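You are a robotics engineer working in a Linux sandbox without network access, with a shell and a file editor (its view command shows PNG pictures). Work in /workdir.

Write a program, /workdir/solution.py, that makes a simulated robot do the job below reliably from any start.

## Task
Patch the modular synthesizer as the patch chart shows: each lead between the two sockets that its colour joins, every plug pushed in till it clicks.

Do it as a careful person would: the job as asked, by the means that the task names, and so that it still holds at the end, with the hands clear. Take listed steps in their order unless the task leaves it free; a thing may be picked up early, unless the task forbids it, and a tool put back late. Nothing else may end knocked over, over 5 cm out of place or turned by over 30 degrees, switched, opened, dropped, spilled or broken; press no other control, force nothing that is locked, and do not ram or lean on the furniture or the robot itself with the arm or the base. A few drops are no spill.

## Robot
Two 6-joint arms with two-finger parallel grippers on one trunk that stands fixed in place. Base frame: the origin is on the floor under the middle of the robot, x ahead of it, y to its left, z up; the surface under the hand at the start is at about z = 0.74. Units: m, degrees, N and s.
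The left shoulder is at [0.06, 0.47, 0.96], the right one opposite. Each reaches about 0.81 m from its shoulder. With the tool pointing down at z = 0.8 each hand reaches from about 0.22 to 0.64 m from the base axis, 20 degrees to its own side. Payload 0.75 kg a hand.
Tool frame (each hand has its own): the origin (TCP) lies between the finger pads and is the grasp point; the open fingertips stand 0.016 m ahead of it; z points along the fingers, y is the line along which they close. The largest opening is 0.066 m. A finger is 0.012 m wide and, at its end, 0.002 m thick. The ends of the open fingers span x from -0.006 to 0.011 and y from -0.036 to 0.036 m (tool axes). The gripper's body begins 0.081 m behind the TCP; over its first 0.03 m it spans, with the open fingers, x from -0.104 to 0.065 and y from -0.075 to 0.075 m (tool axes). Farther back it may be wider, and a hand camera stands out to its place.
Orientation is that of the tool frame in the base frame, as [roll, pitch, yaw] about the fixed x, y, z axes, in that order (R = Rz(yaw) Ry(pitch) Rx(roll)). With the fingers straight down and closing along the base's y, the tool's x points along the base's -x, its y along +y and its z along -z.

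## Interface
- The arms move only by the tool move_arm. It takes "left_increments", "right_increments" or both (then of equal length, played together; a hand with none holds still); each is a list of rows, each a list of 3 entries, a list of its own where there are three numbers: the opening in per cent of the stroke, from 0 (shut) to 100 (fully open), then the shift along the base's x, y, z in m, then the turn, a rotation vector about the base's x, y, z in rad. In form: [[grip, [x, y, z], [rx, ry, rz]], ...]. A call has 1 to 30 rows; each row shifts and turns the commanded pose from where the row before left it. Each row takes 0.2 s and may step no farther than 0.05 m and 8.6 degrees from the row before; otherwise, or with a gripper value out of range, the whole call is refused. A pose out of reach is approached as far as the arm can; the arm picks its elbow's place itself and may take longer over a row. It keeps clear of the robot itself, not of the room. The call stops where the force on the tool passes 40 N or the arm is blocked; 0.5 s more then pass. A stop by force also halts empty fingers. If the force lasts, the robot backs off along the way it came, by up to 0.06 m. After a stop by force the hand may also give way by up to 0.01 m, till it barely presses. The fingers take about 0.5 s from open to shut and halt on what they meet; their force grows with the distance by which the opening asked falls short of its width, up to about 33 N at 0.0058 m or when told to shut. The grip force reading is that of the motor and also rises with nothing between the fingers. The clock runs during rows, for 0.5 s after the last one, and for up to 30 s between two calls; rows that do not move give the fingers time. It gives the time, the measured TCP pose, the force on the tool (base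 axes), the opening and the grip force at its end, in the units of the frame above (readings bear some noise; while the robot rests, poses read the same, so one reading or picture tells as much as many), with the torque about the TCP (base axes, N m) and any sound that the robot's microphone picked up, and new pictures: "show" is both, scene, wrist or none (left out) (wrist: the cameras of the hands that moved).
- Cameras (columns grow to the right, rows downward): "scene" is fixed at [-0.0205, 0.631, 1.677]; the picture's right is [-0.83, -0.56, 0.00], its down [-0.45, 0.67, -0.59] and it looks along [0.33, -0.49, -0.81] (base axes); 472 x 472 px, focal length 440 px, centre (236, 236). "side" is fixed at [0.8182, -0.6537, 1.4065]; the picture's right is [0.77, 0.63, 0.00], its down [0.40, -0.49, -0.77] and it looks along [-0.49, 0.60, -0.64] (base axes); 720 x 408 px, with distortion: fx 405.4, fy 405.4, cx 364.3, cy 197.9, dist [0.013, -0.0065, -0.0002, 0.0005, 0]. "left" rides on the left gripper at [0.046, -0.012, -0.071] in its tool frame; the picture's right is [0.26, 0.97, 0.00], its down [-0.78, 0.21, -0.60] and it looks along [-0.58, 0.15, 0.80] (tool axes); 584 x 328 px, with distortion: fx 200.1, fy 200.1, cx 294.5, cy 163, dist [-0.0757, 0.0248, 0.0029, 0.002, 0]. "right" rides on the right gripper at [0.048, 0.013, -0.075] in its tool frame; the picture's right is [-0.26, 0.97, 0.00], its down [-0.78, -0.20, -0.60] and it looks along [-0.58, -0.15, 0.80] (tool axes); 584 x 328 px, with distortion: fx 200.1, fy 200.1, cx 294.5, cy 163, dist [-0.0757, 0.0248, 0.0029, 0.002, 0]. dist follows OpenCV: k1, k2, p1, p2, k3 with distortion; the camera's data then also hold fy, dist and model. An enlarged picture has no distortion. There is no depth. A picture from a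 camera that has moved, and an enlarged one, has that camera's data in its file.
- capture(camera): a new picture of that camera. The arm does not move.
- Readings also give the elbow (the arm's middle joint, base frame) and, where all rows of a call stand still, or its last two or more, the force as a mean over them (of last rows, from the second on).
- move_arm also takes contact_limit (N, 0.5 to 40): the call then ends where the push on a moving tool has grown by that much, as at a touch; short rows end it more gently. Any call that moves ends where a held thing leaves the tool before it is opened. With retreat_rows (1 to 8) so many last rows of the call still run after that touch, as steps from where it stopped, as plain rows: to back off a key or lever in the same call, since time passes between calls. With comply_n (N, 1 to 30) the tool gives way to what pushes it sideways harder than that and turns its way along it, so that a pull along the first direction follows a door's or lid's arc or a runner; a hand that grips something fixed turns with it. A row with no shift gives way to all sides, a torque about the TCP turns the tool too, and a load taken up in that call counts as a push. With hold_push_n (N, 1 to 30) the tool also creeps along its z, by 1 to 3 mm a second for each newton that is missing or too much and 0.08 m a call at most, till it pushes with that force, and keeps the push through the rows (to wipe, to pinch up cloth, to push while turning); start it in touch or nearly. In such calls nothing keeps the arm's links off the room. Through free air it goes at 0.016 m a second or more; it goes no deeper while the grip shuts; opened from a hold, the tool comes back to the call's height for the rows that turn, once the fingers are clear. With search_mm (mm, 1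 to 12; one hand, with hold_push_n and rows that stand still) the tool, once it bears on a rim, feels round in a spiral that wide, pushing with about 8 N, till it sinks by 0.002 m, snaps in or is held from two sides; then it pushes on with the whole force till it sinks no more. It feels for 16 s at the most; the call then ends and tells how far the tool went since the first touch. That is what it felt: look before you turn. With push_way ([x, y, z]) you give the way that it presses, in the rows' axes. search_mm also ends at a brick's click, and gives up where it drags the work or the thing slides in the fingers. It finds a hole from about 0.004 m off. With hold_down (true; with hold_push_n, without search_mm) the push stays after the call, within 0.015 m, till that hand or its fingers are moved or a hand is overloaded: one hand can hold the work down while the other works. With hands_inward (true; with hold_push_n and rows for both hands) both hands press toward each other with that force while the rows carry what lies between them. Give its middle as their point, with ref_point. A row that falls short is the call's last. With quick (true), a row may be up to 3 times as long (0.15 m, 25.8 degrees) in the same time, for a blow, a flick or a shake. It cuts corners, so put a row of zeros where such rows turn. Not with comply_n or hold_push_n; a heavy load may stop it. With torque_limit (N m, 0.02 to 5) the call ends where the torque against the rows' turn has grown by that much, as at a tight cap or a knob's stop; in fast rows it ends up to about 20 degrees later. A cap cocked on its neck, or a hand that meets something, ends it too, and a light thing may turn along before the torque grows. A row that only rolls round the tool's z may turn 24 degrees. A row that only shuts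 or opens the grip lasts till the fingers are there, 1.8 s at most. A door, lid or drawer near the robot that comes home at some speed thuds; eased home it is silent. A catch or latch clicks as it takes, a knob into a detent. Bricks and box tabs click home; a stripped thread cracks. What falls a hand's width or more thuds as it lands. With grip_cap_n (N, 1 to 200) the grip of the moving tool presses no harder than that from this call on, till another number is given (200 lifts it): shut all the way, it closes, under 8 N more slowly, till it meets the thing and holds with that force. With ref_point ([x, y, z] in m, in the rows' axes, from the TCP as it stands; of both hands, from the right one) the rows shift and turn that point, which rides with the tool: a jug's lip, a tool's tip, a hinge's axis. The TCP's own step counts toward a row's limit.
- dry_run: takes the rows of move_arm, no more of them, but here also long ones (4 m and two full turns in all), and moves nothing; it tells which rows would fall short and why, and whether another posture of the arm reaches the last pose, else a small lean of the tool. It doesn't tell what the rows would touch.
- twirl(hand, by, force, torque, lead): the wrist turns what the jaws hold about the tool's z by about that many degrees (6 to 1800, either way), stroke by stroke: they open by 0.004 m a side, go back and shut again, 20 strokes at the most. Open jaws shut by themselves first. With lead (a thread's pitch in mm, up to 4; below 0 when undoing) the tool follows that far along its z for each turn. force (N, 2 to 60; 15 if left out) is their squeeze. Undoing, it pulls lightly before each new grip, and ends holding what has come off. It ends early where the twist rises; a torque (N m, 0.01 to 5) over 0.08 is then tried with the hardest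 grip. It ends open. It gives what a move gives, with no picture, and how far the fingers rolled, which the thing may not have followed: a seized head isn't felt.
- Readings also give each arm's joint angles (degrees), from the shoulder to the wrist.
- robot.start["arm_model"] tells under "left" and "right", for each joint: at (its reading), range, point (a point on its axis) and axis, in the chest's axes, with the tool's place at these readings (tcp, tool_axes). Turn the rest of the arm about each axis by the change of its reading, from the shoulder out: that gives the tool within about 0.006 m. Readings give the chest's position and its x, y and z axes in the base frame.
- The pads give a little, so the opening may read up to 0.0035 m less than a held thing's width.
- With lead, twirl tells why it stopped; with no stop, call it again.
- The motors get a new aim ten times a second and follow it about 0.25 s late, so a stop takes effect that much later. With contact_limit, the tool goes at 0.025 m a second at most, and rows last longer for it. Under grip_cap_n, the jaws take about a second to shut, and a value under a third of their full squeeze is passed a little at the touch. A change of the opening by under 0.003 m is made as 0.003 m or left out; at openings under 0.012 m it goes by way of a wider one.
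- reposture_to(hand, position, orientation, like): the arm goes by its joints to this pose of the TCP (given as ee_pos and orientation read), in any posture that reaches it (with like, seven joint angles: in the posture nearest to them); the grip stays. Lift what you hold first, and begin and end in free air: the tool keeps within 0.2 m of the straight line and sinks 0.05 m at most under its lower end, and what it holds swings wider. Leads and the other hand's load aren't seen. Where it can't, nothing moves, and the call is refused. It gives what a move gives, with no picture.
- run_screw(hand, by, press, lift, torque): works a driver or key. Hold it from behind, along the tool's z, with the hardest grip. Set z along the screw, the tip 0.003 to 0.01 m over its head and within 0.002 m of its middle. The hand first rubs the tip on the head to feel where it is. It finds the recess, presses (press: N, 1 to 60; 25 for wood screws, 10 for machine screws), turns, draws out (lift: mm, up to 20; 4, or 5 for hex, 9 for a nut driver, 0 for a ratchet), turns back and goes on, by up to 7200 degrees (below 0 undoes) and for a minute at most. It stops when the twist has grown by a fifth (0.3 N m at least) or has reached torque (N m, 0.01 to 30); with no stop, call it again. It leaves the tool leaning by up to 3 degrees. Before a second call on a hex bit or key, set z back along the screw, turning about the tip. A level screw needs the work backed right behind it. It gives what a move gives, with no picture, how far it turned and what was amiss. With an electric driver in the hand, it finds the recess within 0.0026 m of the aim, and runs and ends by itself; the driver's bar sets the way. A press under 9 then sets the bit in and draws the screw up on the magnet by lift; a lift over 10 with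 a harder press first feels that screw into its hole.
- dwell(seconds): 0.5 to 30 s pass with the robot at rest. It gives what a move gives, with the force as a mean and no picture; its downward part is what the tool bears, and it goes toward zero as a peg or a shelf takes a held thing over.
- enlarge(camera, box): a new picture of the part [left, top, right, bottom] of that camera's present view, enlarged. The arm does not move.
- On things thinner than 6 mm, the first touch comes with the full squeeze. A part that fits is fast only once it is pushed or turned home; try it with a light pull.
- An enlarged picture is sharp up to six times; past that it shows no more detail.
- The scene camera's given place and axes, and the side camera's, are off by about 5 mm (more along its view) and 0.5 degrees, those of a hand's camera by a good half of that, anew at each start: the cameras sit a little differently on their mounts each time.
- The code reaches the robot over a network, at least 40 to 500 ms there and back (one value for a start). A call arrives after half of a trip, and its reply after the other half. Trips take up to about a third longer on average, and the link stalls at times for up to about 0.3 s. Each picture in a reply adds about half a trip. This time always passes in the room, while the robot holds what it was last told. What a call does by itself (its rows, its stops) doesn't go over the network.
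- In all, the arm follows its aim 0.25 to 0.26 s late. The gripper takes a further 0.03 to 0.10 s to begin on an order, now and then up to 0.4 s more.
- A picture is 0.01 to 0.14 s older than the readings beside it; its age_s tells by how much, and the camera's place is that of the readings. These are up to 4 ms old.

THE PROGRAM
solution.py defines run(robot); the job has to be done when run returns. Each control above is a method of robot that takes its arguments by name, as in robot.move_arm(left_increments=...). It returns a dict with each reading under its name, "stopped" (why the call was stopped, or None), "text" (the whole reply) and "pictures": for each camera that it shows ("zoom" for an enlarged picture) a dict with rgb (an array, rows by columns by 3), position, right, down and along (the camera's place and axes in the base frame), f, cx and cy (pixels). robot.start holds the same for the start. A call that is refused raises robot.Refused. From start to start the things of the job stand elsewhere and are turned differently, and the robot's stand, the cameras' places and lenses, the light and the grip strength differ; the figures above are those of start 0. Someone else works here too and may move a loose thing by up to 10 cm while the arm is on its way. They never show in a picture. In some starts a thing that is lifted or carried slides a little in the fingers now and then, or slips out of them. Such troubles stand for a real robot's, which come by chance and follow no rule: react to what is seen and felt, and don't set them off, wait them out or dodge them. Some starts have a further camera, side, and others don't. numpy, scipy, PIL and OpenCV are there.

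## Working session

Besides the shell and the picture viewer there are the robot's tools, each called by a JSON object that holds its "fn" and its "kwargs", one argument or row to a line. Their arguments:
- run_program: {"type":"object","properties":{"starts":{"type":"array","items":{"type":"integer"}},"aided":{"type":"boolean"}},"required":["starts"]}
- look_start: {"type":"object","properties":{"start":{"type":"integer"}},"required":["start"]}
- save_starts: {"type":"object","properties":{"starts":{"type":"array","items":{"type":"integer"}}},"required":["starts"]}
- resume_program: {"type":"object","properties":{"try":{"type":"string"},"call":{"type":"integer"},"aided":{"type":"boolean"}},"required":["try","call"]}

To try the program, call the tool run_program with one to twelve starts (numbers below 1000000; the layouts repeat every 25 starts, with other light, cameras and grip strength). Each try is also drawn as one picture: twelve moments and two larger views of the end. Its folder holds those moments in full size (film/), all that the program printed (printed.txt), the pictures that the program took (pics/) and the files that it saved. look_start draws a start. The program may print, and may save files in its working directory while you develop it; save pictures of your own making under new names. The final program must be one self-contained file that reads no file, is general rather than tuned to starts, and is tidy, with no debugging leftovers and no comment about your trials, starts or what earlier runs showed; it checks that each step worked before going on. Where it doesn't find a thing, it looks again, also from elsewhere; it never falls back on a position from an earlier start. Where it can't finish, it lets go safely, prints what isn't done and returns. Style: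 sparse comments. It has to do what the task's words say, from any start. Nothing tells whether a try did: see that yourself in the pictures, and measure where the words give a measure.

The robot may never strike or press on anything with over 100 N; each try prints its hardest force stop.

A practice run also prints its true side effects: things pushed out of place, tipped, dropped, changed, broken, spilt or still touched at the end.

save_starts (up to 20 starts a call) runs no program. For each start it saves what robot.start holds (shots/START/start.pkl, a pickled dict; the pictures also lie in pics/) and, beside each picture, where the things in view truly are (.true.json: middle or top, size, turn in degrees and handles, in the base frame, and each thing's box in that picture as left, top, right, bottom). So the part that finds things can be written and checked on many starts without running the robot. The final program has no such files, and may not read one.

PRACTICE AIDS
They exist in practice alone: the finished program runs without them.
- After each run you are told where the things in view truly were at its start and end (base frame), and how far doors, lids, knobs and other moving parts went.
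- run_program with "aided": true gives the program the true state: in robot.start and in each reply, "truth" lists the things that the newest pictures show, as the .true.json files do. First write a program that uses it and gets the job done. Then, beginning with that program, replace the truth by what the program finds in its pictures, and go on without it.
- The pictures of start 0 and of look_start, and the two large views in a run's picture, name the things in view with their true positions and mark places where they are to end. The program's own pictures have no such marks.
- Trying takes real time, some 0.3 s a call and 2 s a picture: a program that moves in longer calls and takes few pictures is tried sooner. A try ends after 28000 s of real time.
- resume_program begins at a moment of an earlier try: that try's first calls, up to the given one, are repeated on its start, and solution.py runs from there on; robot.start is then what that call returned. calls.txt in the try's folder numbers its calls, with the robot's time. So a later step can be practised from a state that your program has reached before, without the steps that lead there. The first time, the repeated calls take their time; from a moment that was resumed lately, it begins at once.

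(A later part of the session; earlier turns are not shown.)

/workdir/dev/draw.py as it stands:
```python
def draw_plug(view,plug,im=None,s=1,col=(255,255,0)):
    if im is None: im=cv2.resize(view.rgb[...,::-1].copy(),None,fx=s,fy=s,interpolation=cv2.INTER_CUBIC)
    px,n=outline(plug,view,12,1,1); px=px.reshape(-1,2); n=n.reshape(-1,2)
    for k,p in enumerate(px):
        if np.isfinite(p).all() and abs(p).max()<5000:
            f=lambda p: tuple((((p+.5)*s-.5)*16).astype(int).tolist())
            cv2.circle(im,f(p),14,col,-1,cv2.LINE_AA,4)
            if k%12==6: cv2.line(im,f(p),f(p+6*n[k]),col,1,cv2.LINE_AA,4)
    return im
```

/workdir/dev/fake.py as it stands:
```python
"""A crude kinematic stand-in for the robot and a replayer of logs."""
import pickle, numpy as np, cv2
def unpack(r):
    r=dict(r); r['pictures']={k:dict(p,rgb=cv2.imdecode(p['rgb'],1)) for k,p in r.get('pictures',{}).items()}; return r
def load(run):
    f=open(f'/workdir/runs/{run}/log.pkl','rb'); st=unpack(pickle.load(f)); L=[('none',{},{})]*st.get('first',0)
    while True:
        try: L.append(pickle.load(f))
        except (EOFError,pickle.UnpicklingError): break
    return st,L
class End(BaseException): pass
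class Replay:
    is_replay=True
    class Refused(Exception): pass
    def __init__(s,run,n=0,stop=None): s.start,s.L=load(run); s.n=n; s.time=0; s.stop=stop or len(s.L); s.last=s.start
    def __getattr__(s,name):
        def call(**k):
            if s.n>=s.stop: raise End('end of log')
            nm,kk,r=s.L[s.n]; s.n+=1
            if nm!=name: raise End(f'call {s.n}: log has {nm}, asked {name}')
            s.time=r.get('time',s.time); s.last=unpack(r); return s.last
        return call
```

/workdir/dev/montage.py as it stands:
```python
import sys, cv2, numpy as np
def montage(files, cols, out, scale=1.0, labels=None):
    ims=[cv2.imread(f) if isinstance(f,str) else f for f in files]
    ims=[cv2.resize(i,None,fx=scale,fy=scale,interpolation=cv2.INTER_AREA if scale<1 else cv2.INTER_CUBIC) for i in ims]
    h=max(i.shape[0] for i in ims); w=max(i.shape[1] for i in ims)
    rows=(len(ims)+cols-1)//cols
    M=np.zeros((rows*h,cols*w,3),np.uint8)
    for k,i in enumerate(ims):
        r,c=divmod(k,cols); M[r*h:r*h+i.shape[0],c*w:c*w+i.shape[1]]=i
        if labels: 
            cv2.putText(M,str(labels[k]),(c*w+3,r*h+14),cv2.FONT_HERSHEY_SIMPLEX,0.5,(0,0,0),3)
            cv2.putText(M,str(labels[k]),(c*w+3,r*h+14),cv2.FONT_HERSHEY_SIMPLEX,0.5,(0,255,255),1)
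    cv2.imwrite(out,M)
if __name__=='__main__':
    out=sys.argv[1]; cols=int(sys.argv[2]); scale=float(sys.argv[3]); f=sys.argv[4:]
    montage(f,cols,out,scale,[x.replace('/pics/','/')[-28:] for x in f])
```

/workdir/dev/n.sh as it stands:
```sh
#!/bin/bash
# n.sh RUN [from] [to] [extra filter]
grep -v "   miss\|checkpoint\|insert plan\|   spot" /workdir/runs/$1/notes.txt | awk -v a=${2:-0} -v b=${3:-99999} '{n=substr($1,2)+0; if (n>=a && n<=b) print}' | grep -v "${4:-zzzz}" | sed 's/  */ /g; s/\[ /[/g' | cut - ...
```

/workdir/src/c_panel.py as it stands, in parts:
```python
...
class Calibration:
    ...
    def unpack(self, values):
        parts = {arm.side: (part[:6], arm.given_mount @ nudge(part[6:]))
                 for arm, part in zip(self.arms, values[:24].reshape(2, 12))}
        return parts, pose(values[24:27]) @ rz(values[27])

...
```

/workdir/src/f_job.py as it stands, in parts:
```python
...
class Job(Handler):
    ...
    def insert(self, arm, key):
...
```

{"fn": "run_program", "kwargs": {
  "starts": [29,31,32,25,38,36,41,45,46,27,28,30],
  "aided": true
}}

```text
start 29: the program ran to its end; ended at 290 s after 111 calls; force stops 0; side effects: none; picture: runs/016_start29/film.png
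truly, at the start (base frame, m): red synthesizer lead middle [0.423, -0.407, 0.743]; red synthesizer plug middle [0.563, -0.357, 0.747], turned 101.0 degrees; red synthesizer plug middle [0.571, -0.401, 0.747], turned 101.0 degrees; yellow synthesizer lead middle [0.438, 0.31, 0.743]; yellow synthesizer plug middle [0.584, 0.279, 0.747], turned 68.0 degrees; yellow synthesizer plug middle [0.567, 0.239, 0.747], turned 71.0 degrees; blue synthesizer lead middle [0.457, -0.542, 0.743]; blue synthesizer plug middle [0.591, -0.478, 0.747], turned 107.0 degrees; blue synthesizer plug middle [0.604, -0.52, 0.747], turned 107.0 degrees; green synthesizer lead middle [0.374, 0.301, 0.744]; green synthesizer plug middle [0.502, 0.373, 0.748], turned 106.0 degrees; green synthesizer plug middle [0.52, 0.334, 0.747], turned 108.0 degrees; orange synthesizer lead middle [0.494, 0.094, 0.743]; orange synthesizer plug middle [0.639, 0.079, 0.747], turned 82.0 degrees; orange synthesizer plug middle [0.633, 0.035, 0.747], turned 82.0 degrees; modular envelope knob middle [0.496, -0.161, 0.807], turned to -0.0 degrees (shut -135.0, open 135.0)
truly, at the end (base frame, m): red synthesizer lead middle [0.423, -0.407, 0.743]; red synthesizer plug middle [0.563, -0.357, 0.747], turned 101.0 degrees; red synthesizer plug middle [0.571, -0.401, 0.747], turned 101.0 degrees; yellow synthesizer lead middle [0.438, 0.31, 0.743]; yellow synthesizer plug middle [0.584, 0.279, 0.747], turned 68.0 degrees; yellow synthesizer plug middle [0.567, 0.239, 0.747], turned 71.0 degrees; blue synthesizer lead middle [0.457, -0.542, 0.743]; blue synthesizer plug middle [0.591, -0.478, 0.747], turned 107.0 degrees; blue synthesizer plug middle [0.604, -0.52, 0.747], turned 107.0 degrees; green synthesizer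 lead middle [0.373, 0.303, 0.744]; green synthesizer plug middle [0.502, 0.372, 0.748], turned 106.0 degrees; green synthesizer plug middle [0.519, 0.334, 0.748], turned 108.0 degrees; orange synthesizer lead middle [0.374, -0.001, 0.826]; orange synthesizer plug middle [0.409, -0.159, 0.808], turned 127.0 degrees; orange synthesizer plug middle [0.45, 0.158, 0.749], turned 66.0 degrees; modular oscillator knob middle [0.498, -0.029, 0.807], turned to -0.0 degrees (shut -135.0, open 135.0)
truly, parts that move: modular envelope knob turns from -135 (shut) to 135 (open) degrees: -0 at the start, -0 to -0 on the way, -0 at the end; modular amplifier knob turns from -135 (shut) to 135 (open) degrees: -0 at the start, -0 to -0 on the way, -0 at the end; modular keys knob turns from -135 (shut) to 135 (open) degrees: -0 at the start, -0 to -0 on the way, -0 at the end; modular oscillator knob turns from -135 (shut) to 135 (open) degrees: -0 at the start, -0 to -0 on the way, -0 at the end
orange lead: the left hand missed the plug
orange lead: the orange plug is not where it was
orange lead: the right hand does not see the plug
DONE {(3, 1): 'orange'} set() 276.1

start 31: the program ran to its end; ended at 194 s after 69 calls; force stops 0; side effects: none; picture: runs/016_start31/film.png
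truly, at the start (base frame, m): red synthesizer lead middle [0.3, -0.117, 0.743]; red synthesizer plug middle [0.445, -0.148, 0.747], turned 69.0 degrees; red synthesizer plug middle [0.429, -0.189, 0.747], turned 69.0 degrees; yellow synthesizer lead middle [0.401, 0.402, 0.743]; yellow synthesizer plug middle [0.529, 0.477, 0.747], turned 112.0 degrees; yellow synthesizer plug middle [0.546, 0.436, 0.747], turned 112.0 degrees; blue synthesizer lead middle [0.481, -0.075, 0.743]; blue synthesizer plug middle [0.621, -0.124, 0.747], turned 63.0 degrees; blue synthesizer plug middle [0.601, -0.163, 0.747], turned 63.0 degrees; green synthesizer lead middle [0.406, 0.649, 0.743]; green synthesizer plug middle [0.552, 0.621, 0.747], turned 70.0 degrees; green synthesizer plug middle [0.537, 0.579, 0.747], turned 70.0 degrees; orange synthesizer lead middle [0.3, 0.361, 0.744]; orange synthesizer plug middle [0.449, 0.368, 0.748], turned 86.0 degrees; orange synthesizer plug middle [0.444, 0.324, 0.747], turned 84.0 degrees; modular synthesizer middle [0.482, 0.107, 0.771], turned -84.0 degrees
truly, at the end (base frame, m): red synthesizer lead middle [0.302, -0.118, 0.743]; red synthesizer plug middle [0.446, -0.148, 0.748], turned 67.0 degrees; red synthesizer plug middle [0.432, -0.191, 0.748], turned 69.0 degrees; yellow synthesizer lead middle [0.401, 0.402, 0.743]; yellow synthesizer plug middle [0.529, 0.477, 0.747], turned 112.0 degrees; yellow synthesizer plug middle [0.546, 0.436, 0.747], turned 112.0 degrees; blue synthesizer lead middle [0.378, -0.132, 0.749]; blue synthesizer plug middle [0.342, -0.088, 0.748], turned 71.0 degrees; blue synthesizer plug middle [0.273, -0.329, 0.748], turned 156.0 degrees; green synthesizer lead middle [0.406, 0.649, 0.743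]; green synthesizer plug middle [0.552, 0.621, 0.747], turned 70.0 degrees; green synthesizer plug middle [0.537, 0.579, 0.747], turned 70.0 degrees; orange synthesizer lead middle [0.3, 0.361, 0.744]; orange synthesizer plug middle [0.449, 0.368, 0.748], turned 86.0 degrees; orange synthesizer plug middle [0.444, 0.324, 0.747], turned 84.0 degrees; modular oscillator knob middle [0.539, 0.179, 0.807], turned to 0.0 degrees (shut -135.0, open 135.0)
truly, parts that move: modular keys knob turns from -135 (shut) to 135 (open) degrees: -0 at the start, -0 to -0 on the way, 0 at the end; modular oscillator knob turns from -135 (shut) to 135 (open) degrees: -0 at the start, -0 to -0 on the way, 0 at the end; modular envelope knob turns from -135 (shut) to 135 (open) degrees: -0 at the start, -0 to -0 on the way, -0 at the end; modular amplifier knob turns from -135 (shut) to 135 (open) degrees: -0 at the start, -0 to -0 on the way, 0 at the end
blue lead: the right arm was stopped: stopped in row 19 (right hand): the held thing left the tool; the commanded pose is now the measured one
blue lead: the right arm was stopped: stopped in row 11 (right hand): the held thing left the tool; the commanded pose is now the measured one
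blue lead: the right arm was stopped: stopped in row 30 (right hand): the held thing left the tool; the commanded pose is now the measured one
DONE {} set() 186.6

start 32: the program ran to its end; ended at 146 s after 57 calls; force stops 0; side effects: none; picture: runs/016_start32/film.png
truly, at the start (base frame, m): red synthesizer lead middle [0.56, -0.203, 0.743]; red synthesizer plug middle [0.7, -0.25, 0.747], turned 63.0 degrees; red synthesizer plug middle [0.68, -0.29, 0.747], turned 63.0 degrees; yellow synthesizer lead middle [0.54, 0.215, 0.745]; yellow synthesizer plug middle [0.657, 0.302, 0.747], turned 114.0 degrees; yellow synthesizer plug middle [0.675, 0.261, 0.747], turned 114.0 degrees; blue synthesizer lead middle [0.319, -0.336, 0.742]; blue synthesizer plug middle [0.455, -0.395, 0.747], turned 59.0 degrees; blue synthesizer plug middle [0.432, -0.432, 0.747], turned 59.0 degrees; green synthesizer lead middle [0.372, 0.435, 0.743]; green synthesizer plug middle [0.521, 0.438, 0.747], turned 83.0 degrees; green synthesizer plug middle [0.515, 0.394, 0.747], turned 83.0 degrees; orange synthesizer lead middle [0.345, 0.312, 0.743]; orange synthesizer plug middle [0.474, 0.239, 0.747], turned 52.0 degrees; orange synthesizer plug middle [0.447, 0.204, 0.747], turned 52.0 degrees; modular amplifier knob middle [0.525, -0.192, 0.807], turned to -0.0 degrees (shut -135.0, open 135.0)
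truly, at the end (base frame, m): red synthesizer lead middle [0.589, -0.224, 0.758]; red synthesizer plug middle [0.636, -0.081, 0.748], turned 123.0 degrees; red synthesizer plug middle [0.572, -0.358, 0.748], turned 109.0 degrees; yellow synthesizer lead middle [0.54, 0.215, 0.745]; yellow synthesizer plug middle [0.657, 0.302, 0.747], turned 114.0 degrees; yellow synthesizer plug middle [0.675, 0.261, 0.747], turned 114.0 degrees; blue synthesizer lead middle [0.319, -0.336, 0.742]; blue synthesizer plug middle [0.455, -0.395, 0.747], turned 59.0 degrees; blue synthesizer plug middle [0.432, -0.432, 0.747], turned 59.0 degrees; green synthesizer lead middle [0.372, 0.435, 0.743]; green synthesizer plug middle [0.521, 0.438, 0.747], turned 83.0 degrees; green synthesizer plug middle [0.515, 0.394, 0.747], turned 83.0 degrees; orange synthesizer lead middle [0.345, 0.312, 0.743]; orange synthesizer plug middle [0.474, 0.239, 0.747], turned 52.0 degrees; orange synthesizer plug middle [0.447, 0.204, 0.747], turned 52.0 degrees; modular oscillator knob middle [0.576, -0.001, 0.807], turned to -0.0 degrees (shut -135.0, open 135.0)
truly, parts that move: modular amplifier knob turns from -135 (shut) to 135 (open) degrees: -0 at the start, -0 to -0 on the way, -0 at the end; modular oscillator knob turns from -135 (shut) to 135 (open) degrees: -0 at the start, -0 to -0 on the way, -0 at the end; modular envelope knob turns from -135 (shut) to 135 (open) degrees: -0 at the start, -0 to -0 on the way, -0 at the end; modular keys knob turns from -135 (shut) to 135 (open) degrees: -0 at the start, -0 to -0 on the way, -0 at the end; modular filter knob turns from -135 (shut) to 135 (open) degrees: -0 at the start, -0 to -0 on the way, -0 at the end
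red lead: the plug was not seen in the right hand
red lead: the plug was not seen in the right hand
red lead: the plug was not seen in the right hand
DONE {} set() 140.1

start 25: the program ran to its end; ended at 253 s after 125 calls; force stops 0; side effects: none; picture: runs/016_start25/film.png
truly, at the start (base frame, m): red synthesizer lead middle [0.341, -0.21, 0.743]; red synthesizer plug middle [0.49, -0.205, 0.747], turned 83.0 degrees; red synthesizer plug middle [0.484, -0.249, 0.747], turned 83.0 degrees; yellow synthesizer lead middle [0.291, 0.439, 0.743]; yellow synthesizer plug middle [0.439, 0.432, 0.747], turned 79.0 degrees; yellow synthesizer plug middle [0.431, 0.389, 0.747], turned 79.0 degrees; blue synthesizer lead middle [0.431, -0.392, 0.743]; blue synthesizer plug middle [0.549, -0.302, 0.747], turned 119.0 degrees; blue synthesizer plug middle [0.57, -0.341, 0.747], turned 119.0 degrees; green synthesizer lead middle [0.381, 0.549, 0.743]; green synthesizer plug middle [0.529, 0.534, 0.747], turned 76.0 degrees; green synthesizer plug middle [0.518, 0.492, 0.747], turned 76.0 degrees; orange synthesizer lead middle [0.414, 0.32, 0.743]; orange synthesizer plug middle [0.561, 0.301, 0.747], turned 74.0 degrees; orange synthesizer plug middle [0.549, 0.259, 0.747], turned 74.0 degrees; modular synthesizer middle [0.431, 0.028, 0.771], turned -95.0 degrees
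truly, at the end (base frame, m): red synthesizer lead middle [0.341, -0.21, 0.743]; red synthesizer plug middle [0.49, -0.205, 0.747], turned 83.0 degrees; red synthesizer plug middle [0.484, -0.249, 0.747], turned 83.0 degrees; yellow synthesizer lead middle [0.291, 0.439, 0.743]; yellow synthesizer plug middle [0.439, 0.432, 0.747], turned 79.0 degrees; yellow synthesizer plug middle [0.431, 0.389, 0.747], turned 79.0 degrees; blue synthesizer lead middle [0.431, -0.392, 0.743]; blue synthesizer plug middle [0.549, -0.302, 0.747], turned 119.0 degrees; blue synthesizer plug middle [0.57, -0.341, 0.747], turned 119.0 degrees; green synthesizer lead middle [0.381, 0.549, 0.743]; green synthesizer plug middle [0.529, 0.534, 0.747], turned 76.0 degrees; green synthesizer plug middle [0.518, 0.492, 0.747], turned 76.0 degrees; orange synthesizer lead middle [0.48, -0.056, 0.83]; orange synthesizer plug middle [0.394, -0.101, 0.808], turned -27.0 degrees; orange synthesizer plug middle [0.401, -0.035, 0.808], turned -13.0 degrees; modular oscillator knob middle [0.5, 0.088, 0.807], turned to 0.0 degrees (shut -135.0, open 135.0)
truly, parts that move: modular keys knob turns from -135 (shut) to 135 (open) degrees: -0 at the start, -0 to -0 on the way, 0 at the end; modular oscillator knob turns from -135 (shut) to 135 (open) degrees: -0 at the start, -0 to -0 on the way, 0 at the end; modular amplifier knob turns from -135 (shut) to 135 (open) degrees: -0 at the start, -0 to -0 on the way, 0 at the end; modular envelope knob turns from -135 (shut) to 135 (open) degrees: -0 at the start, -0 to -0 on the way, 0 at the end
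orange lead: the plug was not seen in the left hand
orange lead: the left arm was stopped: out of reach
DONE {(3, 1): 'orange', (4, 1): 'orange'} set() 247.4

start 38: the program ran to its end; ended at 194 s after 93 calls; force stops 0; side effects: ms yellow lead b is still touched; picture: runs/016_start38/film.png
truly, at the start (base frame, m): red synthesizer lead middle [0.407, -0.203, 0.743]; red synthesizer plug middle [0.547, -0.154, 0.747], turned 101.0 degrees; red synthesizer plug middle [0.555, -0.198, 0.747], turned 101.0 degrees; yellow synthesizer lead middle [0.488, 0.452, 0.743]; yellow synthesizer plug middle [0.635, 0.425, 0.747], turned 70.0 degrees; yellow synthesizer plug middle [0.619, 0.383, 0.747], turned 72.0 degrees; blue synthesizer lead middle [0.3, -0.335, 0.743]; blue synthesizer plug middle [0.429, -0.262, 0.747], turned 111.0 degrees; blue synthesizer plug middle [0.445, -0.303, 0.747], turned 111.0 degrees; green synthesizer lead middle [0.396, 0.494, 0.744]; green synthesizer plug middle [0.513, 0.582, 0.747], turned 120.0 degrees; green synthesizer plug middle [0.54, 0.537, 0.747], turned 107.0 degrees; orange synthesizer lead middle [0.28, 0.294, 0.743]; orange synthesizer plug middle [0.391, 0.393, 0.747], turned 123.0 degrees; orange synthesizer plug middle [0.415, 0.356, 0.747], turned 123.0 degrees; modular envelope knob middle [0.537, 0.036, 0.807], turned to -0.0 degrees (shut -135.0, open 135.0)
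truly, at the end (base frame, m): red synthesizer lead middle [0.407, -0.203, 0.743]; red synthesizer plug middle [0.547, -0.154, 0.747], turned 101.0 degrees; red synthesizer plug middle [0.555, -0.198, 0.747], turned 101.0 degrees; yellow synthesizer lead middle [0.391, -0.386, 0.809]; yellow synthesizer plug middle [0.286, -0.212, 0.748], turned 31.0 degrees; yellow synthesizer plug middle [0.331, -0.433, 0.961], turned -87.0 degrees; blue synthesizer lead middle [0.3, -0.335, 0.743]; blue synthesizer plug middle [0.429, -0.262, 0.748], turned 111.0 degrees; blue synthesizer plug middle [0.445, -0.303, 0.747], turned 111.0 degrees; green synthesizer lead middle [0.395, 0.491, 0.743]; green synthesizer plug middle [0.513, 0.582, 0.748], turned 120.0 degrees; green synthesizer plug middle [0.538, 0.535, 0.748], turned 114.0 degrees; orange synthesizer lead middle [0.267, 0.276, 0.742]; orange synthesizer plug middle [0.389, 0.375, 0.748], turned 127.0 degrees; orange synthesizer plug middle [0.38, 0.346, 0.748], turned 139.0 degrees; modular keys knob middle [0.522, 0.204, 0.807], turned to 0.0 degrees (shut -135.0, open 135.0)
truly, parts that move: modular envelope knob turns from -135 (shut) to 135 (open) degrees: -0 at the start, -0 to -0 on the way, -0 at the end; modular keys knob turns from -135 (shut) to 135 (open) degrees: -0 at the start, -0 to -0 on the way, 0 at the end; modular oscillator knob turns from -135 (shut) to 135 (open) degrees: -0 at the start, -0 to -0 on the way, -0 at the end; modular amplifier knob turns from -135 (shut) to 135 (open) degrees: -0 at the start, -0 to -0 on the way, 0 at the end
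yellow lead: the left hand does not see the plug
yellow lead: the left hand does not see the plug
yellow lead: the left hand does not see the plug
yellow lead: the right arm was stopped: stopped in row 14 (right hand): the arm was blocked; the commanded pose is now the measured one
DONE {} set() 181.7

start 36: the program ran to its end; ended at 254 s after 107 calls; force stops 0; side effects: none; picture: runs/016_start36/film.png
truly, at the start (base frame, m): red synthesizer lead middle [0.395, -0.345, 0.743]; red synthesizer plug middle [0.508, -0.253, 0.747], turned 118.0 degrees; red synthesizer plug middle [0.534, -0.288, 0.747], turned 123.0 degrees; yellow synthesizer lead middle [0.268, 0.423, 0.743]; yellow synthesizer plug middle [0.401, 0.358, 0.747], turned 55.0 degrees; yellow synthesizer plug middle [0.376, 0.321, 0.747], turned 55.0 degrees; blue synthesizer lead middle [0.359, -0.357, 0.745]; blue synthesizer plug middle [0.505, -0.388, 0.748], turned 70.0 degrees; blue synthesizer plug middle [0.484, -0.437, 0.747], turned 68.0 degrees; green synthesizer lead middle [0.419, 0.493, 0.743]; green synthesizer plug middle [0.558, 0.44, 0.747], turned 61.0 degrees; green synthesizer plug middle [0.537, 0.402, 0.747], turned 61.0 degrees; orange synthesizer lead middle [0.34, 0.28, 0.743]; orange synthesizer plug middle [0.488, 0.29, 0.747], turned 85.0 degrees; orange synthesizer plug middle [0.485, 0.246, 0.747], turned 85.0 degrees; modular envelope knob middle [0.518, -0.046, 0.807], turned to -0.0 degrees (shut -135.0, open 135.0)
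truly, at the end (base frame, m): red synthesizer lead middle [0.395, -0.345, 0.743]; red synthesizer plug middle [0.508, -0.253, 0.747], turned 118.0 degrees; red synthesizer plug middle [0.534, -0.288, 0.747], turned 123.0 degrees; yellow synthesizer lead middle [0.269, 0.42, 0.743]; yellow synthesizer plug middle [0.401, 0.349, 0.748], turned 55.0 degrees; yellow synthesizer plug middle [0.376, 0.321, 0.747], turned 55.0 degrees; blue synthesizer lead middle [0.359, -0.357, 0.745]; blue synthesizer plug middle [0.505, -0.388, 0.748], turned 70.0 degrees; blue synthesizer plug middle [0.484, -0.437, 0.747], turned 68.0 degrees; green synthesizer lead middle [0.392, -0.085, 0.901]; green synthesizer plug middle [0.38, 0.008, 0.808], turned -17.0 degrees; green synthesizer plug middle [0.483, -0.115, 0.808], turned -170.0 degrees; orange synthesizer lead middle [0.34, 0.28, 0.743]; orange synthesizer plug middle [0.488, 0.29, 0.748], turned 86.0 degrees; orange synthesizer plug middle [0.485, 0.246, 0.747], turned 85.0 degrees; modular oscillator knob middle [0.506, 0.086, 0.807], turned to 0.0 degrees (shut -135.0, open 135.0)
truly, parts that move: modular envelope knob turns from -135 (shut) to 135 (open) degrees: -0 at the start, -0 to -0 on the way, -0 at the end; modular keys knob turns from -135 (shut) to 135 (open) degrees: -0 at the start, -0 to -0 on the way, 0 at the end; modular oscillator knob turns from -135 (shut) to 135 (open) degrees: -0 at the start, -0 to -0 on the way, 0 at the end; modular amplifier knob turns from -135 (shut) to 135 (open) degrees: -0 at the start, -0 to -0 on the way, 0 at the end
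DONE {(2, 2): 'green', (4, 0): 'green'} set() 247.9

start 41: the program ran to its end; ended at 287 s after 108 calls; force stops 0; side effects: none; picture: runs/016_start41/film.png
truly, at the start (base frame, m): red synthesizer lead middle [0.466, -0.267, 0.743]; red synthesizer plug middle [0.589, -0.182, 0.747], turned 118.0 degrees; red synthesizer plug middle [0.605, -0.22, 0.747], turned 112.0 degrees; yellow synthesizer lead middle [0.324, 0.317, 0.742]; yellow synthesizer plug middle [0.433, 0.417, 0.747], turned 124.0 degrees; yellow synthesizer plug middle [0.458, 0.381, 0.747], turned 124.0 degrees; blue synthesizer lead middle [0.499, -0.306, 0.744]; blue synthesizer plug middle [0.652, -0.294, 0.747], turned 91.0 degrees; blue synthesizer plug middle [0.638, -0.336, 0.747], turned 92.0 degrees; green synthesizer lead middle [0.493, 0.549, 0.743]; green synthesizer plug middle [0.635, 0.506, 0.747], turned 65.0 degrees; green synthesizer plug middle [0.616, 0.466, 0.747], turned 65.0 degrees; orange synthesizer lead middle [0.465, 0.368, 0.748]; orange synthesizer plug middle [0.611, 0.364, 0.747], turned 81.0 degrees; orange synthesizer plug middle [0.604, 0.321, 0.747], turned 81.0 degrees; modular keys knob middle [0.586, 0.199, 0.807], turned to -0.0 degrees (shut -135.0, open 135.0)
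truly, at the end (base frame, m): red synthesizer lead middle [0.466, -0.267, 0.743]; red synthesizer plug middle [0.589, -0.182, 0.747], turned 118.0 degrees; red synthesizer plug middle [0.605, -0.22, 0.747], turned 112.0 degrees; yellow synthesizer lead middle [0.324, 0.317, 0.743]; yellow synthesizer plug middle [0.433, 0.417, 0.748], turned 124.0 degrees; yellow synthesizer plug middle [0.458, 0.381, 0.748], turned 124.0 degrees; blue synthesizer lead middle [0.499, -0.306, 0.744]; blue synthesizer plug middle [0.652, -0.294, 0.747], turned 91.0 degrees; blue synthesizer plug middle [0.638, -0.336, 0.747], turned 92.0 degrees; green synthesizer lead middle [0.493, 0.549, 0.743]; green synthesizer plug middle [0.635, 0.506, 0.747], turned 65.0 degrees; green synthesizer plug middle [0.616, 0.466, 0.747], turned 65.0 degrees; orange synthesizer lead middle [0.521, 0.045, 0.855]; orange synthesizer plug middle [0.516, -0.07, 0.808], turned 59.0 degrees; orange synthesizer plug middle [0.512, -0.004, 0.808], turned -19.0 degrees; modular oscillator knob middle [0.591, 0.133, 0.807], turned to 0.0 degrees (shut -135.0, open 135.0)
truly, parts that move: modular keys knob turns from -135 (shut) to 135 (open) degrees: -0 at the start, -0 to -0 on the way, 0 at the end; modular oscillator knob turns from -135 (shut) to 135 (open) degrees: -0 at the start, -0 to -0 on the way, 0 at the end; modular amplifier knob turns from -135 (shut) to 135 (open) degrees: -0 at the start, -0 to -0 on the way, 0 at the end; modular envelope knob turns from -135 (shut) to 135 (open) degrees: -0 at the start, -0 to -0 on the way, -0 at the end
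DONE {(3, 1): 'orange', (4, 1): 'orange'} set() 279.3

start 45: the program ran to its end; ended at 248 s after 112 calls; force stops 0; side effects: none; picture: runs/016_start45/film.png
truly, at the start (base frame, m): red synthesizer lead middle [0.328, -0.27, 0.743]; red synthesizer plug middle [0.463, -0.208, 0.747], turned 106.0 degrees; red synthesizer plug middle [0.475, -0.251, 0.747], turned 106.0 degrees; yellow synthesizer lead middle [0.46, 0.4, 0.745]; yellow synthesizer plug middle [0.602, 0.437, 0.747], turned 98.0 degrees; yellow synthesizer plug middle [0.609, 0.396, 0.747], turned 94.0 degrees; blue synthesizer lead middle [0.509, -0.29, 0.743]; blue synthesizer plug middle [0.642, -0.223, 0.747], turned 109.0 degrees; blue synthesizer plug middle [0.656, -0.264, 0.747], turned 109.0 degrees; green synthesizer lead middle [0.546, 0.527, 0.743]; green synthesizer plug middle [0.694, 0.531, 0.747], turned 83.0 degrees; green synthesizer plug middle [0.689, 0.488, 0.747], turned 83.0 degrees; orange synthesizer lead middle [0.485, 0.377, 0.743]; orange synthesizer plug middle [0.623, 0.322, 0.747], turned 60.0 degrees; orange synthesizer plug middle [0.6, 0.283, 0.747], turned 61.0 degrees; modular synthesizer middle [0.496, 0.046, 0.771], turned -95.0 degrees
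truly, at the end (base frame, m): red synthesizer lead middle [0.328, -0.27, 0.743]; red synthesizer plug middle [0.463, -0.208, 0.747], turned 106.0 degrees; red synthesizer plug middle [0.475, -0.251, 0.747], turned 106.0 degrees; yellow synthesizer lead middle [0.452, 0.087, 0.833]; yellow synthesizer plug middle [0.483, 0.18, 0.808], turned 39.0 degrees; yellow synthesizer plug middle [0.512, -0.021, 0.809], turned -21.0 degrees; blue synthesizer lead middle [0.509, -0.29, 0.743]; blue synthesizer plug middle [0.642, -0.223, 0.747], turned 109.0 degrees; blue synthesizer plug middle [0.656, -0.264, 0.747], turned 109.0 degrees; green synthesizer lead middle [0.546, 0.527, 0.743]; green synthesizer plug middle [0.694, 0.531, 0.747], turned 83.0 degrees; green synthesizer plug middle [0.689, 0.488, 0.747], turned 83.0 degrees; orange synthesizer lead middle [0.48, 0.369, 0.743]; orange synthesizer plug middle [0.62, 0.321, 0.748], turned 74.0 degrees; orange synthesizer plug middle [0.6, 0.283, 0.747], turned 61.0 degrees; modular oscillator knob middle [0.564, 0.107, 0.807], turned to -0.0 degrees (shut -135.0, open 135.0)
truly, parts that move: modular keys knob turns from -135 (shut) to 135 (open) degrees: -0 at the start, -0 to -0 on the way, -0 at the end; modular oscillator knob turns from -135 (shut) to 135 (open) degrees: -0 at the start, -0 to -0 on the way, -0 at the end; modular amplifier knob turns from -135 (shut) to 135 (open) degrees: -0 at the start, -0 to -0 on the way, -0 at the end; modular envelope knob turns from -135 (shut) to 135 (open) degrees: -0 at the start, -0 to -0 on the way, -0 at the end
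DONE {(3, 0): 'yellow', (0, 1): 'yellow'} set() 242.0

start 46: the program ran to its end; ended at 276 s after 107 calls; force stops 0; side effects: none; picture: runs/016_start46/film.png
truly, at the start (base frame, m): red synthesizer lead middle [0.415, -0.371, 0.743]; red synthesizer plug middle [0.561, -0.349, 0.747], turned 90.0 degrees; red synthesizer plug middle [0.562, -0.393, 0.747], turned 90.0 degrees; yellow synthesizer lead middle [0.365, 0.203, 0.743]; yellow synthesizer plug middle [0.498, 0.265, 0.747], turned 107.0 degrees; yellow synthesizer plug middle [0.512, 0.224, 0.747], turned 100.0 degrees; blue synthesizer lead middle [0.393, -0.438, 0.743]; blue synthesizer plug middle [0.541, -0.449, 0.747], turned 77.0 degrees; blue synthesizer plug middle [0.531, -0.492, 0.747], turned 77.0 degrees; green synthesizer lead middle [0.48, 0.387, 0.743]; green synthesizer plug middle [0.624, 0.35, 0.747], turned 67.0 degrees; green synthesizer plug middle [0.607, 0.309, 0.747], turned 67.0 degrees; orange synthesizer lead middle [0.385, 0.121, 0.746]; orange synthesizer plug middle [0.528, 0.157, 0.747], turned -77.0 degrees; orange synthesizer plug middle [0.528, 0.106, 0.747], turned -101.0 degrees; modular keys knob middle [0.447, 0.05, 0.807], turned to -0.0 degrees (shut -135.0, open 135.0)
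truly, at the end (base frame, m): red synthesizer lead middle [0.415, -0.371, 0.743]; red synthesizer plug middle [0.561, -0.349, 0.747], turned 90.0 degrees; red synthesizer plug middle [0.562, -0.393, 0.747], turned 90.0 degrees; yellow synthesizer lead middle [0.365, 0.203, 0.743]; yellow synthesizer plug middle [0.498, 0.265, 0.747], turned 107.0 degrees; yellow synthesizer plug middle [0.512, 0.224, 0.747], turned 100.0 degrees; blue synthesizer lead middle [0.393, -0.438, 0.743]; blue synthesizer plug middle [0.541, -0.449, 0.747], turned 77.0 degrees; blue synthesizer plug middle [0.531, -0.492, 0.747], turned 77.0 degrees; green synthesizer lead middle [0.48, 0.387, 0.743]; green synthesizer plug middle [0.624, 0.35, 0.747], turned 67.0 degrees; green synthesizer plug middle [0.607, 0.309, 0.747], turned 67.0 degrees; orange synthesizer lead middle [0.479, -0.127, 0.848]; orange synthesizer plug middle [0.437, -0.166, 0.808], turned 136.0 degrees; orange synthesizer plug middle [0.46, -0.228, 0.808], turned -140.0 degrees; modular oscillator knob middle [0.47, -0.012, 0.807], turned to 0.0 degrees (shut -135.0, open 135.0)
truly, parts that move: modular keys knob turns from -135 (shut) to 135 (open) degrees: -0 at the start, -0 to -0 on the way, 0 at the end; modular amplifier knob turns from -135 (shut) to 135 (open) degrees: -0 at the start, -0 to -0 on the way, 0 at the end; modular oscillator knob turns from -135 (shut) to 135 (open) degrees: -0 at the start, -0 to -0 on the way, 0 at the end; modular envelope knob turns from -135 (shut) to 135 (open) degrees: -0 at the start, -0 to -0 on the way, 0 at the end
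DONE {(3, 1): 'orange', (4, 1): 'orange'} set() 268.8

start 27: the program ran to its end; ended at 257 s after 121 calls; force stops 0; side effects: none; picture: runs/016_start27/film.png
truly, at the start (base frame, m): red synthesizer lead middle [0.323, -0.287, 0.743]; red synthesizer plug middle [0.465, -0.238, 0.747], turned 103.0 degrees; red synthesizer plug middle [0.468, -0.28, 0.747], turned 96.0 degrees; yellow synthesizer lead middle [0.462, 0.332, 0.743]; yellow synthesizer plug middle [0.608, 0.359, 0.747], turned 92.0 degrees; yellow synthesizer plug middle [0.609, 0.315, 0.747], turned 92.0 degrees; blue synthesizer lead middle [0.34, -0.343, 0.744]; blue synthesizer plug middle [0.487, -0.391, 0.747], turned 62.0 degrees; blue synthesizer plug middle [0.455, -0.426, 0.747], turned 71.0 degrees; green synthesizer lead middle [0.342, 0.565, 0.743]; green synthesizer plug middle [0.476, 0.501, 0.747], turned 56.0 degrees; green synthesizer plug middle [0.452, 0.464, 0.747], turned 56.0 degrees; orange synthesizer lead middle [0.466, 0.244, 0.743]; orange synthesizer plug middle [0.612, 0.266, 0.747], turned 90.0 degrees; orange synthesizer plug middle [0.613, 0.222, 0.747], turned 90.0 degrees; modular synthesizer middle [0.459, -0.001, 0.771], turned -85.0 degrees
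truly, at the end (base frame, m): red synthesizer lead middle [0.414, 0.059, 0.849]; red synthesizer plug middle [0.469, 0.133, 0.808], turned -75.0 degrees; red synthesizer plug middle [0.475, 0.067, 0.808], turned -164.0 degrees; yellow synthesizer lead middle [0.462, 0.332, 0.743]; yellow synthesizer plug middle [0.608, 0.359, 0.747], turned 92.0 degrees; yellow synthesizer plug middle [0.609, 0.315, 0.747], turned 92.0 degrees; blue synthesizer lead middle [0.352, -0.067, 0.764]; blue synthesizer plug middle [0.366, -0.216, 0.747], turned 8.0 degrees; blue synthesizer plug middle [0.348, -0.207, 0.748], turned 2.0 degrees; green synthesizer lead middle [0.342, 0.565, 0.743]; green synthesizer plug middle [0.476, 0.501, 0.747], turned 56.0 degrees; green synthesizer plug middle [0.452, 0.464, 0.747], turned 56.0 degrees; orange synthesizer lead middle [0.466, 0.244, 0.743]; orange synthesizer plug middle [0.612, 0.266, 0.747], turned 90.0 degrees; orange synthesizer plug middle [0.613, 0.222, 0.747], turned 90.0 degrees; modular oscillator knob middle [0.516, 0.071, 0.807], turned to 0.0 degrees (shut -135.0, open 135.0)
truly, parts that move: modular keys knob turns from -135 (shut) to 135 (open) degrees: -0 at the start, -0 to -0 on the way, 0 at the end; modular oscillator knob turns from -135 (shut) to 135 (open) degrees: -0 at the start, -0 to -0 on the way, 0 at the end; modular amplifier knob turns from -135 (shut) to 135 (open) degrees: -0 at the start, -0 to -0 on the way, -0 at the end; modular envelope knob turns from -135 (shut) to 135 (open) degrees: -0 at the start, -0 to -0 on the way, 0 at the end
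DONE {(1, 0): 'red', (0, 0): 'red'} set() 250.7

start 28: the program ran to its end; ended at 359 s after 151 calls; force stops 0; side effects: none; picture: runs/016_start28/film.png
truly, at the start (base frame, m): red synthesizer lead middle [0.337, -0.286, 0.743]; red synthesizer plug middle [0.485, -0.305, 0.747], turned 74.0 degrees; red synthesizer plug middle [0.472, -0.347, 0.747], turned 74.0 degrees; yellow synthesizer lead middle [0.313, 0.333, 0.744]; yellow synthesizer plug middle [0.461, 0.35, 0.747], turned 88.0 degrees; yellow synthesizer plug middle [0.459, 0.306, 0.747], turned 88.0 degrees; blue synthesizer lead middle [0.303, -0.461, 0.743]; blue synthesizer plug middle [0.448, -0.429, 0.747], turned 94.0 degrees; blue synthesizer plug middle [0.451, -0.472, 0.747], turned 94.0 degrees; green synthesizer lead middle [0.407, 0.313, 0.743]; green synthesizer plug middle [0.552, 0.344, 0.747], turned 94.0 degrees; green synthesizer plug middle [0.555, 0.3, 0.747], turned 94.0 degrees; orange synthesizer lead middle [0.34, 0.23, 0.743]; orange synthesizer plug middle [0.485, 0.199, 0.747], turned 69.0 degrees; orange synthesizer plug middle [0.47, 0.158, 0.747], turned 69.0 degrees; modular keys knob middle [0.469, 0.064, 0.807], turned to -0.0 degrees (shut -135.0, open 135.0)
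truly, at the end (base frame, m): red synthesizer lead middle [0.334, -0.243, 0.743]; red synthesizer plug middle [0.477, -0.309, 0.748], turned 64.0 degrees; red synthesizer plug middle [0.437, -0.33, 0.748], turned 68.0 degrees; yellow synthesizer lead middle [0.313, 0.334, 0.744]; yellow synthesizer plug middle [0.461, 0.35, 0.747], turned 88.0 degrees; yellow synthesizer plug middle [0.459, 0.309, 0.747], turned 88.0 degrees; blue synthesizer lead middle [0.344, -0.051, 0.83]; blue synthesizer plug middle [0.445, -0.072, 0.808], turned -79.0 degrees; blue synthesizer plug middle [0.346, -0.018, 0.809], turned 47.0 degrees; green synthesizer lead middle [0.407, 0.312, 0.743]; green synthesizer plug middle [0.552, 0.344, 0.747], turned 94.0 degrees; green synthesizer plug middle [0.555, 0.3, 0.748], turned 96.0 degrees; orange synthesizer lead middle [0.34, 0.23, 0.743]; orange synthesizer plug middle [0.485, 0.199, 0.748], turned 69.0 degrees; orange synthesizer plug middle [0.47, 0.158, 0.747], turned 69.0 degrees; modular oscillator knob middle [0.477, -0.001, 0.807], turned to 0.0 degrees (shut -135.0, open 135.0)
truly, parts that move: modular keys knob turns from -135 (shut) to 135 (open) degrees: -0 at the start, -0 to -0 on the way, 0 at the end; modular amplifier knob turns from -135 (shut) to 135 (open) degrees: -0 at the start, -0 to -0 on the way, 0 at the end; modular oscillator knob turns from -135 (shut) to 135 (open) degrees: -0 at the start, -0 to -0 on the way, 0 at the end; modular envelope knob turns from -135 (shut) to 135 (open) degrees: -0 at the start, -0 to -0 on the way, -0 at the end; modular filter knob turns from -135 (shut) to 135 (open) degrees: 0 at the start, 0 to 0 on the way, 0 at the end
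blue lead: no loose blue plug was found
blue lead: the blue plug is not where it was
DONE {(1, 2): 'blue', (2, 0): 'blue'} set() 350.5

start 30: the program ran to its end; ended at 258 s after 120 calls; force stops 0; side effects: none; picture: runs/016_start30/film.png
truly, at the start (base frame, m): red synthesizer lead middle [0.441, -0.269, 0.743]; red synthesizer plug middle [0.589, -0.255, 0.747], turned 87.0 degrees; red synthesizer plug middle [0.586, -0.3, 0.747], turned 87.0 degrees; yellow synthesizer lead middle [0.534, 0.315, 0.743]; yellow synthesizer plug middle [0.666, 0.337, 0.747], turned 112.0 degrees; yellow synthesizer plug middle [0.682, 0.296, 0.747], turned 112.0 degrees; blue synthesizer lead middle [0.511, -0.397, 0.743]; blue synthesizer plug middle [0.657, -0.367, 0.747], turned 93.0 degrees; blue synthesizer plug middle [0.659, -0.411, 0.747], turned 93.0 degrees; green synthesizer lead middle [0.398, 0.481, 0.743]; green synthesizer plug middle [0.543, 0.515, 0.747], turned 95.0 degrees; green synthesizer plug middle [0.546, 0.471, 0.747], turned 95.0 degrees; orange synthesizer lead middle [0.442, 0.187, 0.743]; orange synthesizer plug middle [0.551, 0.288, 0.747], turned 124.0 degrees; orange synthesizer plug middle [0.576, 0.252, 0.747], turned 124.0 degrees; modular synthesizer middle [0.504, -0.012, 0.771], turned -77.0 degrees
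truly, at the end (base frame, m): red synthesizer lead middle [0.441, -0.269, 0.743]; red synthesizer plug middle [0.589, -0.255, 0.747], turned 87.0 degrees; red synthesizer plug middle [0.586, -0.3, 0.747], turned 87.0 degrees; yellow synthesizer lead middle [0.533, 0.314, 0.743]; yellow synthesizer plug middle [0.666, 0.337, 0.747], turned 112.0 degrees; yellow synthesizer plug middle [0.682, 0.296, 0.747], turned 112.0 degrees; blue synthesizer lead middle [0.511, -0.397, 0.743]; blue synthesizer plug middle [0.657, -0.367, 0.747], turned 93.0 degrees; blue synthesizer plug middle [0.659, -0.411, 0.747], turned 93.0 degrees; green synthesizer lead middle [0.529, -0.01, 0.856]; green synthesizer plug middle [0.554, -0.136, 0.81], turned 49.0 degrees; green synthesizer plug middle [0.435, -0.028, 0.808], turned -17.0 degrees; orange synthesizer lead middle [0.442, 0.187, 0.743]; orange synthesizer plug middle [0.551, 0.288, 0.747], turned 124.0 degrees; orange synthesizer plug middle [0.576, 0.252, 0.747], turned 124.0 degrees; modular oscillator knob middle [0.55, 0.066, 0.807], turned to -0.0 degrees (shut -135.0, open 135.0)
truly, parts that move: modular keys knob turns from -135 (shut) to 135 (open) degrees: -0 at the start, -0 to -0 on the way, -0 at the end; modular oscillator knob turns from -135 (shut) to 135 (open) degrees: -0 at the start, -0 to -0 on the way, -0 at the end; modular envelope knob turns from -135 (shut) to 135 (open) degrees: -0 at the start, -0 to -0 on the way, -0 at the end; modular amplifier knob turns from -135 (shut) to 135 (open) degrees: -0 at the start, -0 to -0 on the way, -0 at the end
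DONE {(2, 2): 'green', (4, 0): 'green'} set() 251.5
```

```bash
cd /workdir; grep -h resync runs/016_start{29,31,25}/notes.txt | cut -c1-130; for s in 31 32; do echo == $s; W=170 dev/n.sh 016_start$s 28 200 'pick plan\|resync'; done
```

```text
[26 96s] resync [-0.1 -0.4 -0.1] [-0.4   0.56 -0.52 -0.04  0.14 -0.07] 11.1] right_elbow: [0.0829, -0.4669, 1.2649] chest position
[27 97s] resync [-0.2 -0.  -0. ] [ 0.18  0.52 -0.49 -0.04  0.13 -0.06] 11.1] right_elbow: [0.0829, -0.4669, 1.2649] chest position
[28 98s] resync [-0.1  0.1 -0.1] [ 0.16  0.51 -0.45 -0.04  0.11 -0.08] 11.1] right_elbow: [0.0829, -0.4669, 1.2649] chest position
[26 97s] resync [ 0.52 -2.09 -1.19] [-0.24 -0.46  0.11  0.16  0.14 -0.42] .2, 7.5] right_elbow: [0.0792, -0.4668, 1.2651] chest po
[27 98s] resync [-0.1  0.5 -0.4] [ 0.3  -0.39  0.11  0.06  0.17 -0.12] 68.2, 7.3] right_elbow: [0.078, -0.467, 1.2649] chest posit
[28 99s] resync [ 0.1 -0.  -0. ] [ 0.3  -0.37  0.09  0.06  0.17 -0.12] 68.3, 7.3] right_elbow: [0.078, -0.467, 1.2649] chest posit
[26 87s] resync [ 0.42 -0.18 -1.08] [-0.23 -0.39  0.01  0.04  0.12 -0.08] 7.3, 5.9] right_elbow: [0.0761, -0.468, 1.2648] chest po
[27 88s] resync [-0.   -0.21 -1.09] [ 0.37 -0.25  0.08  0.05  0.01 -0.05] .3, 5.9] right_elbow: [0.0749, -0.4679, 1.2651] chest po
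[28 88s] resync [0.17 1.09 0.2 ] [ 0.16 -0.26  0.05  0.05  0.05 -0.06] .3, 5.9] right_elbow: [0.0749, -0.4679, 1.2651] chest posit
== 31
[29 101s] find blue [0.54 -0.22 0.75] [array([591.35, -160.56, 747.35]), array([612.49, -121.57, 747.26])]
[31 108s] close [590.91 -160.44 747.71] 740.16 [0.88 -0.47 0.01] 1.06 plan 0.29 22.00
[34 114s] at grip [0.97 -0.27 -1.23] [-10.7 -7.3 2.4]
[35 115s] gripped right 5.00 [32.87 0.18 -1.83]
[37 117s] in hand right [33.32 -0.01 -3.63] -65.20 along 31.77 score 1.06 5.00
[37 117s] carry right [264.81 -311.82 1077.29] [2.98 -0.03 18.82] 0.01
[38 124s] # stopped in row 19 (right hand): the held thing left the tool; the commanded pose is now the measured one ['heard: thud', 'stopped in row 19 (right hand): the 
[38 124s] TROUBLE the right arm was stopped: stopped in row 19 (right hand): the held thing left the tool; the commanded pose is now the measured one
[42 129s] find blue [0.28 -0.32 0.75] [array([496.05, -96.73, 747.22]), array([306.38, -244.61, 747.4 ])]
[44 135s] close [492.83 -98.87 748.44] 740.16 [0.53 -0.84 0.11] 1.10 plan 0.10 22.00
[46 139s] at grip [2.25 1.17 -1.66] [-3.1 -1.6 2.9]
[47 140s] gripped right 5.00 [36.97 -1.27 6.82]
[49 143s] in hand right [33.8 0.03 22.83] -119.61 along 33.50 score 1.12 5.00
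[49 143s] handover plan [347.53 8. 932.62] [-7.75 20.4 34.4 179.44] 0.24 [37.97 67.03 34.18 58.7 92.66 37.7 ] [-72.46 38.21 76.1 50.38 55.26 88.67]
[50 148s] # stopped in row 11 (right hand): the held thing left the tool; the commanded pose is now the measured one ['stopped in row 11 (right hand): the held thing left
[50 148s] TROUBLE the right arm was stopped: stopped in row 11 (right hand): the held thing left the tool; the commanded pose is now the measured one
[54 155s] find blue [0.46 -0.04 0.81] []
[55 157s] find blue [0.52 0.02 0.81] []
[56 159s] find blue [0.36 -0.08 0.75] [array([389.4 , -148.22, 747.37])]
[58 167s] close [387.43 -148.36 747.71] 740.16 [-0.77 -0.64 -0.03] 1.10 plan 1.40 14.00
[60 172s] at grip [-0.87 0.38 -2.38] [-5.8 -7.4 11.2]
[61 173s] gripped right 5.00 [41.18 -0.39 16.09]
[63 175s] in hand right [41.52 -0.02 16.24] -96.56 along 38.52 score 0.97 5.00
[63 175s] handover plan [351.78 5.61 929.45] [0.24 20.28 27.03 179.55] 0.17 [42.25 60.85 34.25 37.86 86.28 42.39] [-73.01 42.63 69.2 49.05 62.9 85. ]
[64 185s] # stopped in row 30 (right hand): the held thing left the tool; the commanded pose is now the measured one ['heard: thud', 'stopped in row 30 (right hand): the 
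[64 185s] TROUBLE the right arm was stopped: stopped in row 30 (right hand): the held thing left the tool; the commanded pose is now the measured one
[66 187s] DONE {} set()
== 32
[32 98s] find red [0.54 -0.38 0.75] [array([673.02, -288.73, 746.51])]
[34 104s] close [671.89 -289.22 746.93] 739.30 [0.88 -0.47 0.02] 1.10 plan 0.32 22.00
[37 108s] at grip [-0.24 0.76 -1.73] [-13.8 -5. 3.6]
[38 110s] gripped right 4.80 [32.3 -0.89 -5.27]
[40 111s] in hand right [32.41 -0. -7.61] -57.81 along 32.62 score 1.05 4.80
[40 111s] handover plan [385.19 1.6 972.21] [-34.02 51.69 159.82 159.84] 3.62 [74.74 66.97 53.82 -92.79 93.67 -71.75] [-53.39 46.01 43.95 -6.16 77.4 144.5 ]
[43 121s] in hand right [32.29 -0.01 -5.79] -59.76 along 31.64 score 0.01 4.80
[43 121s] TROUBLE the plug was not seen in the right hand
[44 121s] handover plan [377.55 -29.09 983.94] [-11.91 45.49 162.16 162.2 ] 3.48 [72.29 53.43 85.19 -112.91 84.54 -50.89] [-60.03 48.22 38.74 5.91 75.94 116.97]
[46 124s] in hand right [34.1 -0. -2.63] -65.89 along 32.09 score 0.01 5.10
[46 124s] TROUBLE the plug was not seen in the right hand
[47 124s] handover plan [375.1 -66.28 974.89] [-35.04 45.56 146.94 147.08] 3.76 [72.94 51.46 87.98 -101.71 88.8 -62.48] [-57.44 50.97 37.06 -8.13 69.07 132.25]
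[49 126s] in hand right [33.88 -0. -7.43] -56.53 along 33.69 score 0.02 4.80
[49 126s] TROUBLE the plug was not seen in the right hand
[50 126s] put down right [513.32 -327.04 748.98] [-22.36 -1.1 -2.85] 1.31
[55 140s] DONE {} set()
```

```bash
cd /workdir && python3 - <<'EOF'
import sys; sys.path.insert(0,'dev')
from lib import *
ims=[];lab=[]
for run,calls in (('016_start31',(29,31,37,42,44,49,56,58,63)),('016_start32',(40,43,46))):
    st,L=load(run)
    for i in calls:
        for c,p in unpack(L[i-1][2])['pictures'].items(): ims.append(p['rgb'][...,::-1].copy()[:328,:584]); lab.append(f'{run[-2:]} {i} {c}')
montage(ims,3,'view/m1.png',0.9,lab)
st,L=load('016_start31')
for i in range(33,44): print(i,L[i-1][0],L[i-1][2].get('right_ee_pos'),L[i-1][2].get('right_grip_force'),L[i-1][2].get('right_opening'),L[i-1][2].get('right_force'))
print(L[37][2]['text'][-400:])
EOF
```

```text
33 move_arm [0.6139, -0.167, 0.7733] 0.1 0.0218 [-12.1, -6.5, 2.0]
34 move_arm [0.6185, -0.1709, 0.7599] 0.0 0.0218 [-10.7, -7.3, 2.4]
35 move_arm [0.6196, -0.1703, 0.7597] 26.0 0.005 [-11.2, -7.6, 2.2]
36 move_arm [0.6173, -0.1713, 0.8033] 26.2 0.005 [2.9, 1.6, -4.8]
37 enlarge None None None None
38 move_arm [0.2995, -0.3129, 1.0921] 20.0 0.0 [1.4, -0.5, 0.4]
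39 enlarge None None None None
40 move_arm [0.2993, -0.3125, 1.0922] 0.0 0.0259 [-0.7, -0.3, 0.8]
41 reposture_to [0.2997, -0.313, 1.0922] 0.0 0.0259 [0.5, 0.4, 0.2]
42 move_arm [0.2485, -0.3526, 0.9232] 0.0 0.0659 [-0.1, 0.4, 2.0]
43 move_arm [0.5207, -0.1232, 0.8051] 0.1 0.045 [-9.7, -7.6, 1.1]
p_force: 20.0
right_joint angles: [30.7, -34.1, 0.0, 120.3, 4.2, 61.9, 30.3]
right_elbow: [-0.0419, -0.531, 1.2421]
right joints allow a turn about the tool's z of: [140.0, -200.0]
chest position: [-0.0, 0.0001, 0.9598]
chest axes: [[1.0, 0.0, 0.0], [0.0, 1.0, 0.0], [0.0, 0.0, 1.0]]
heard: thud
stopped in row 19 (right hand): the held thing left the tool; the commanded pose is now the measured one
```

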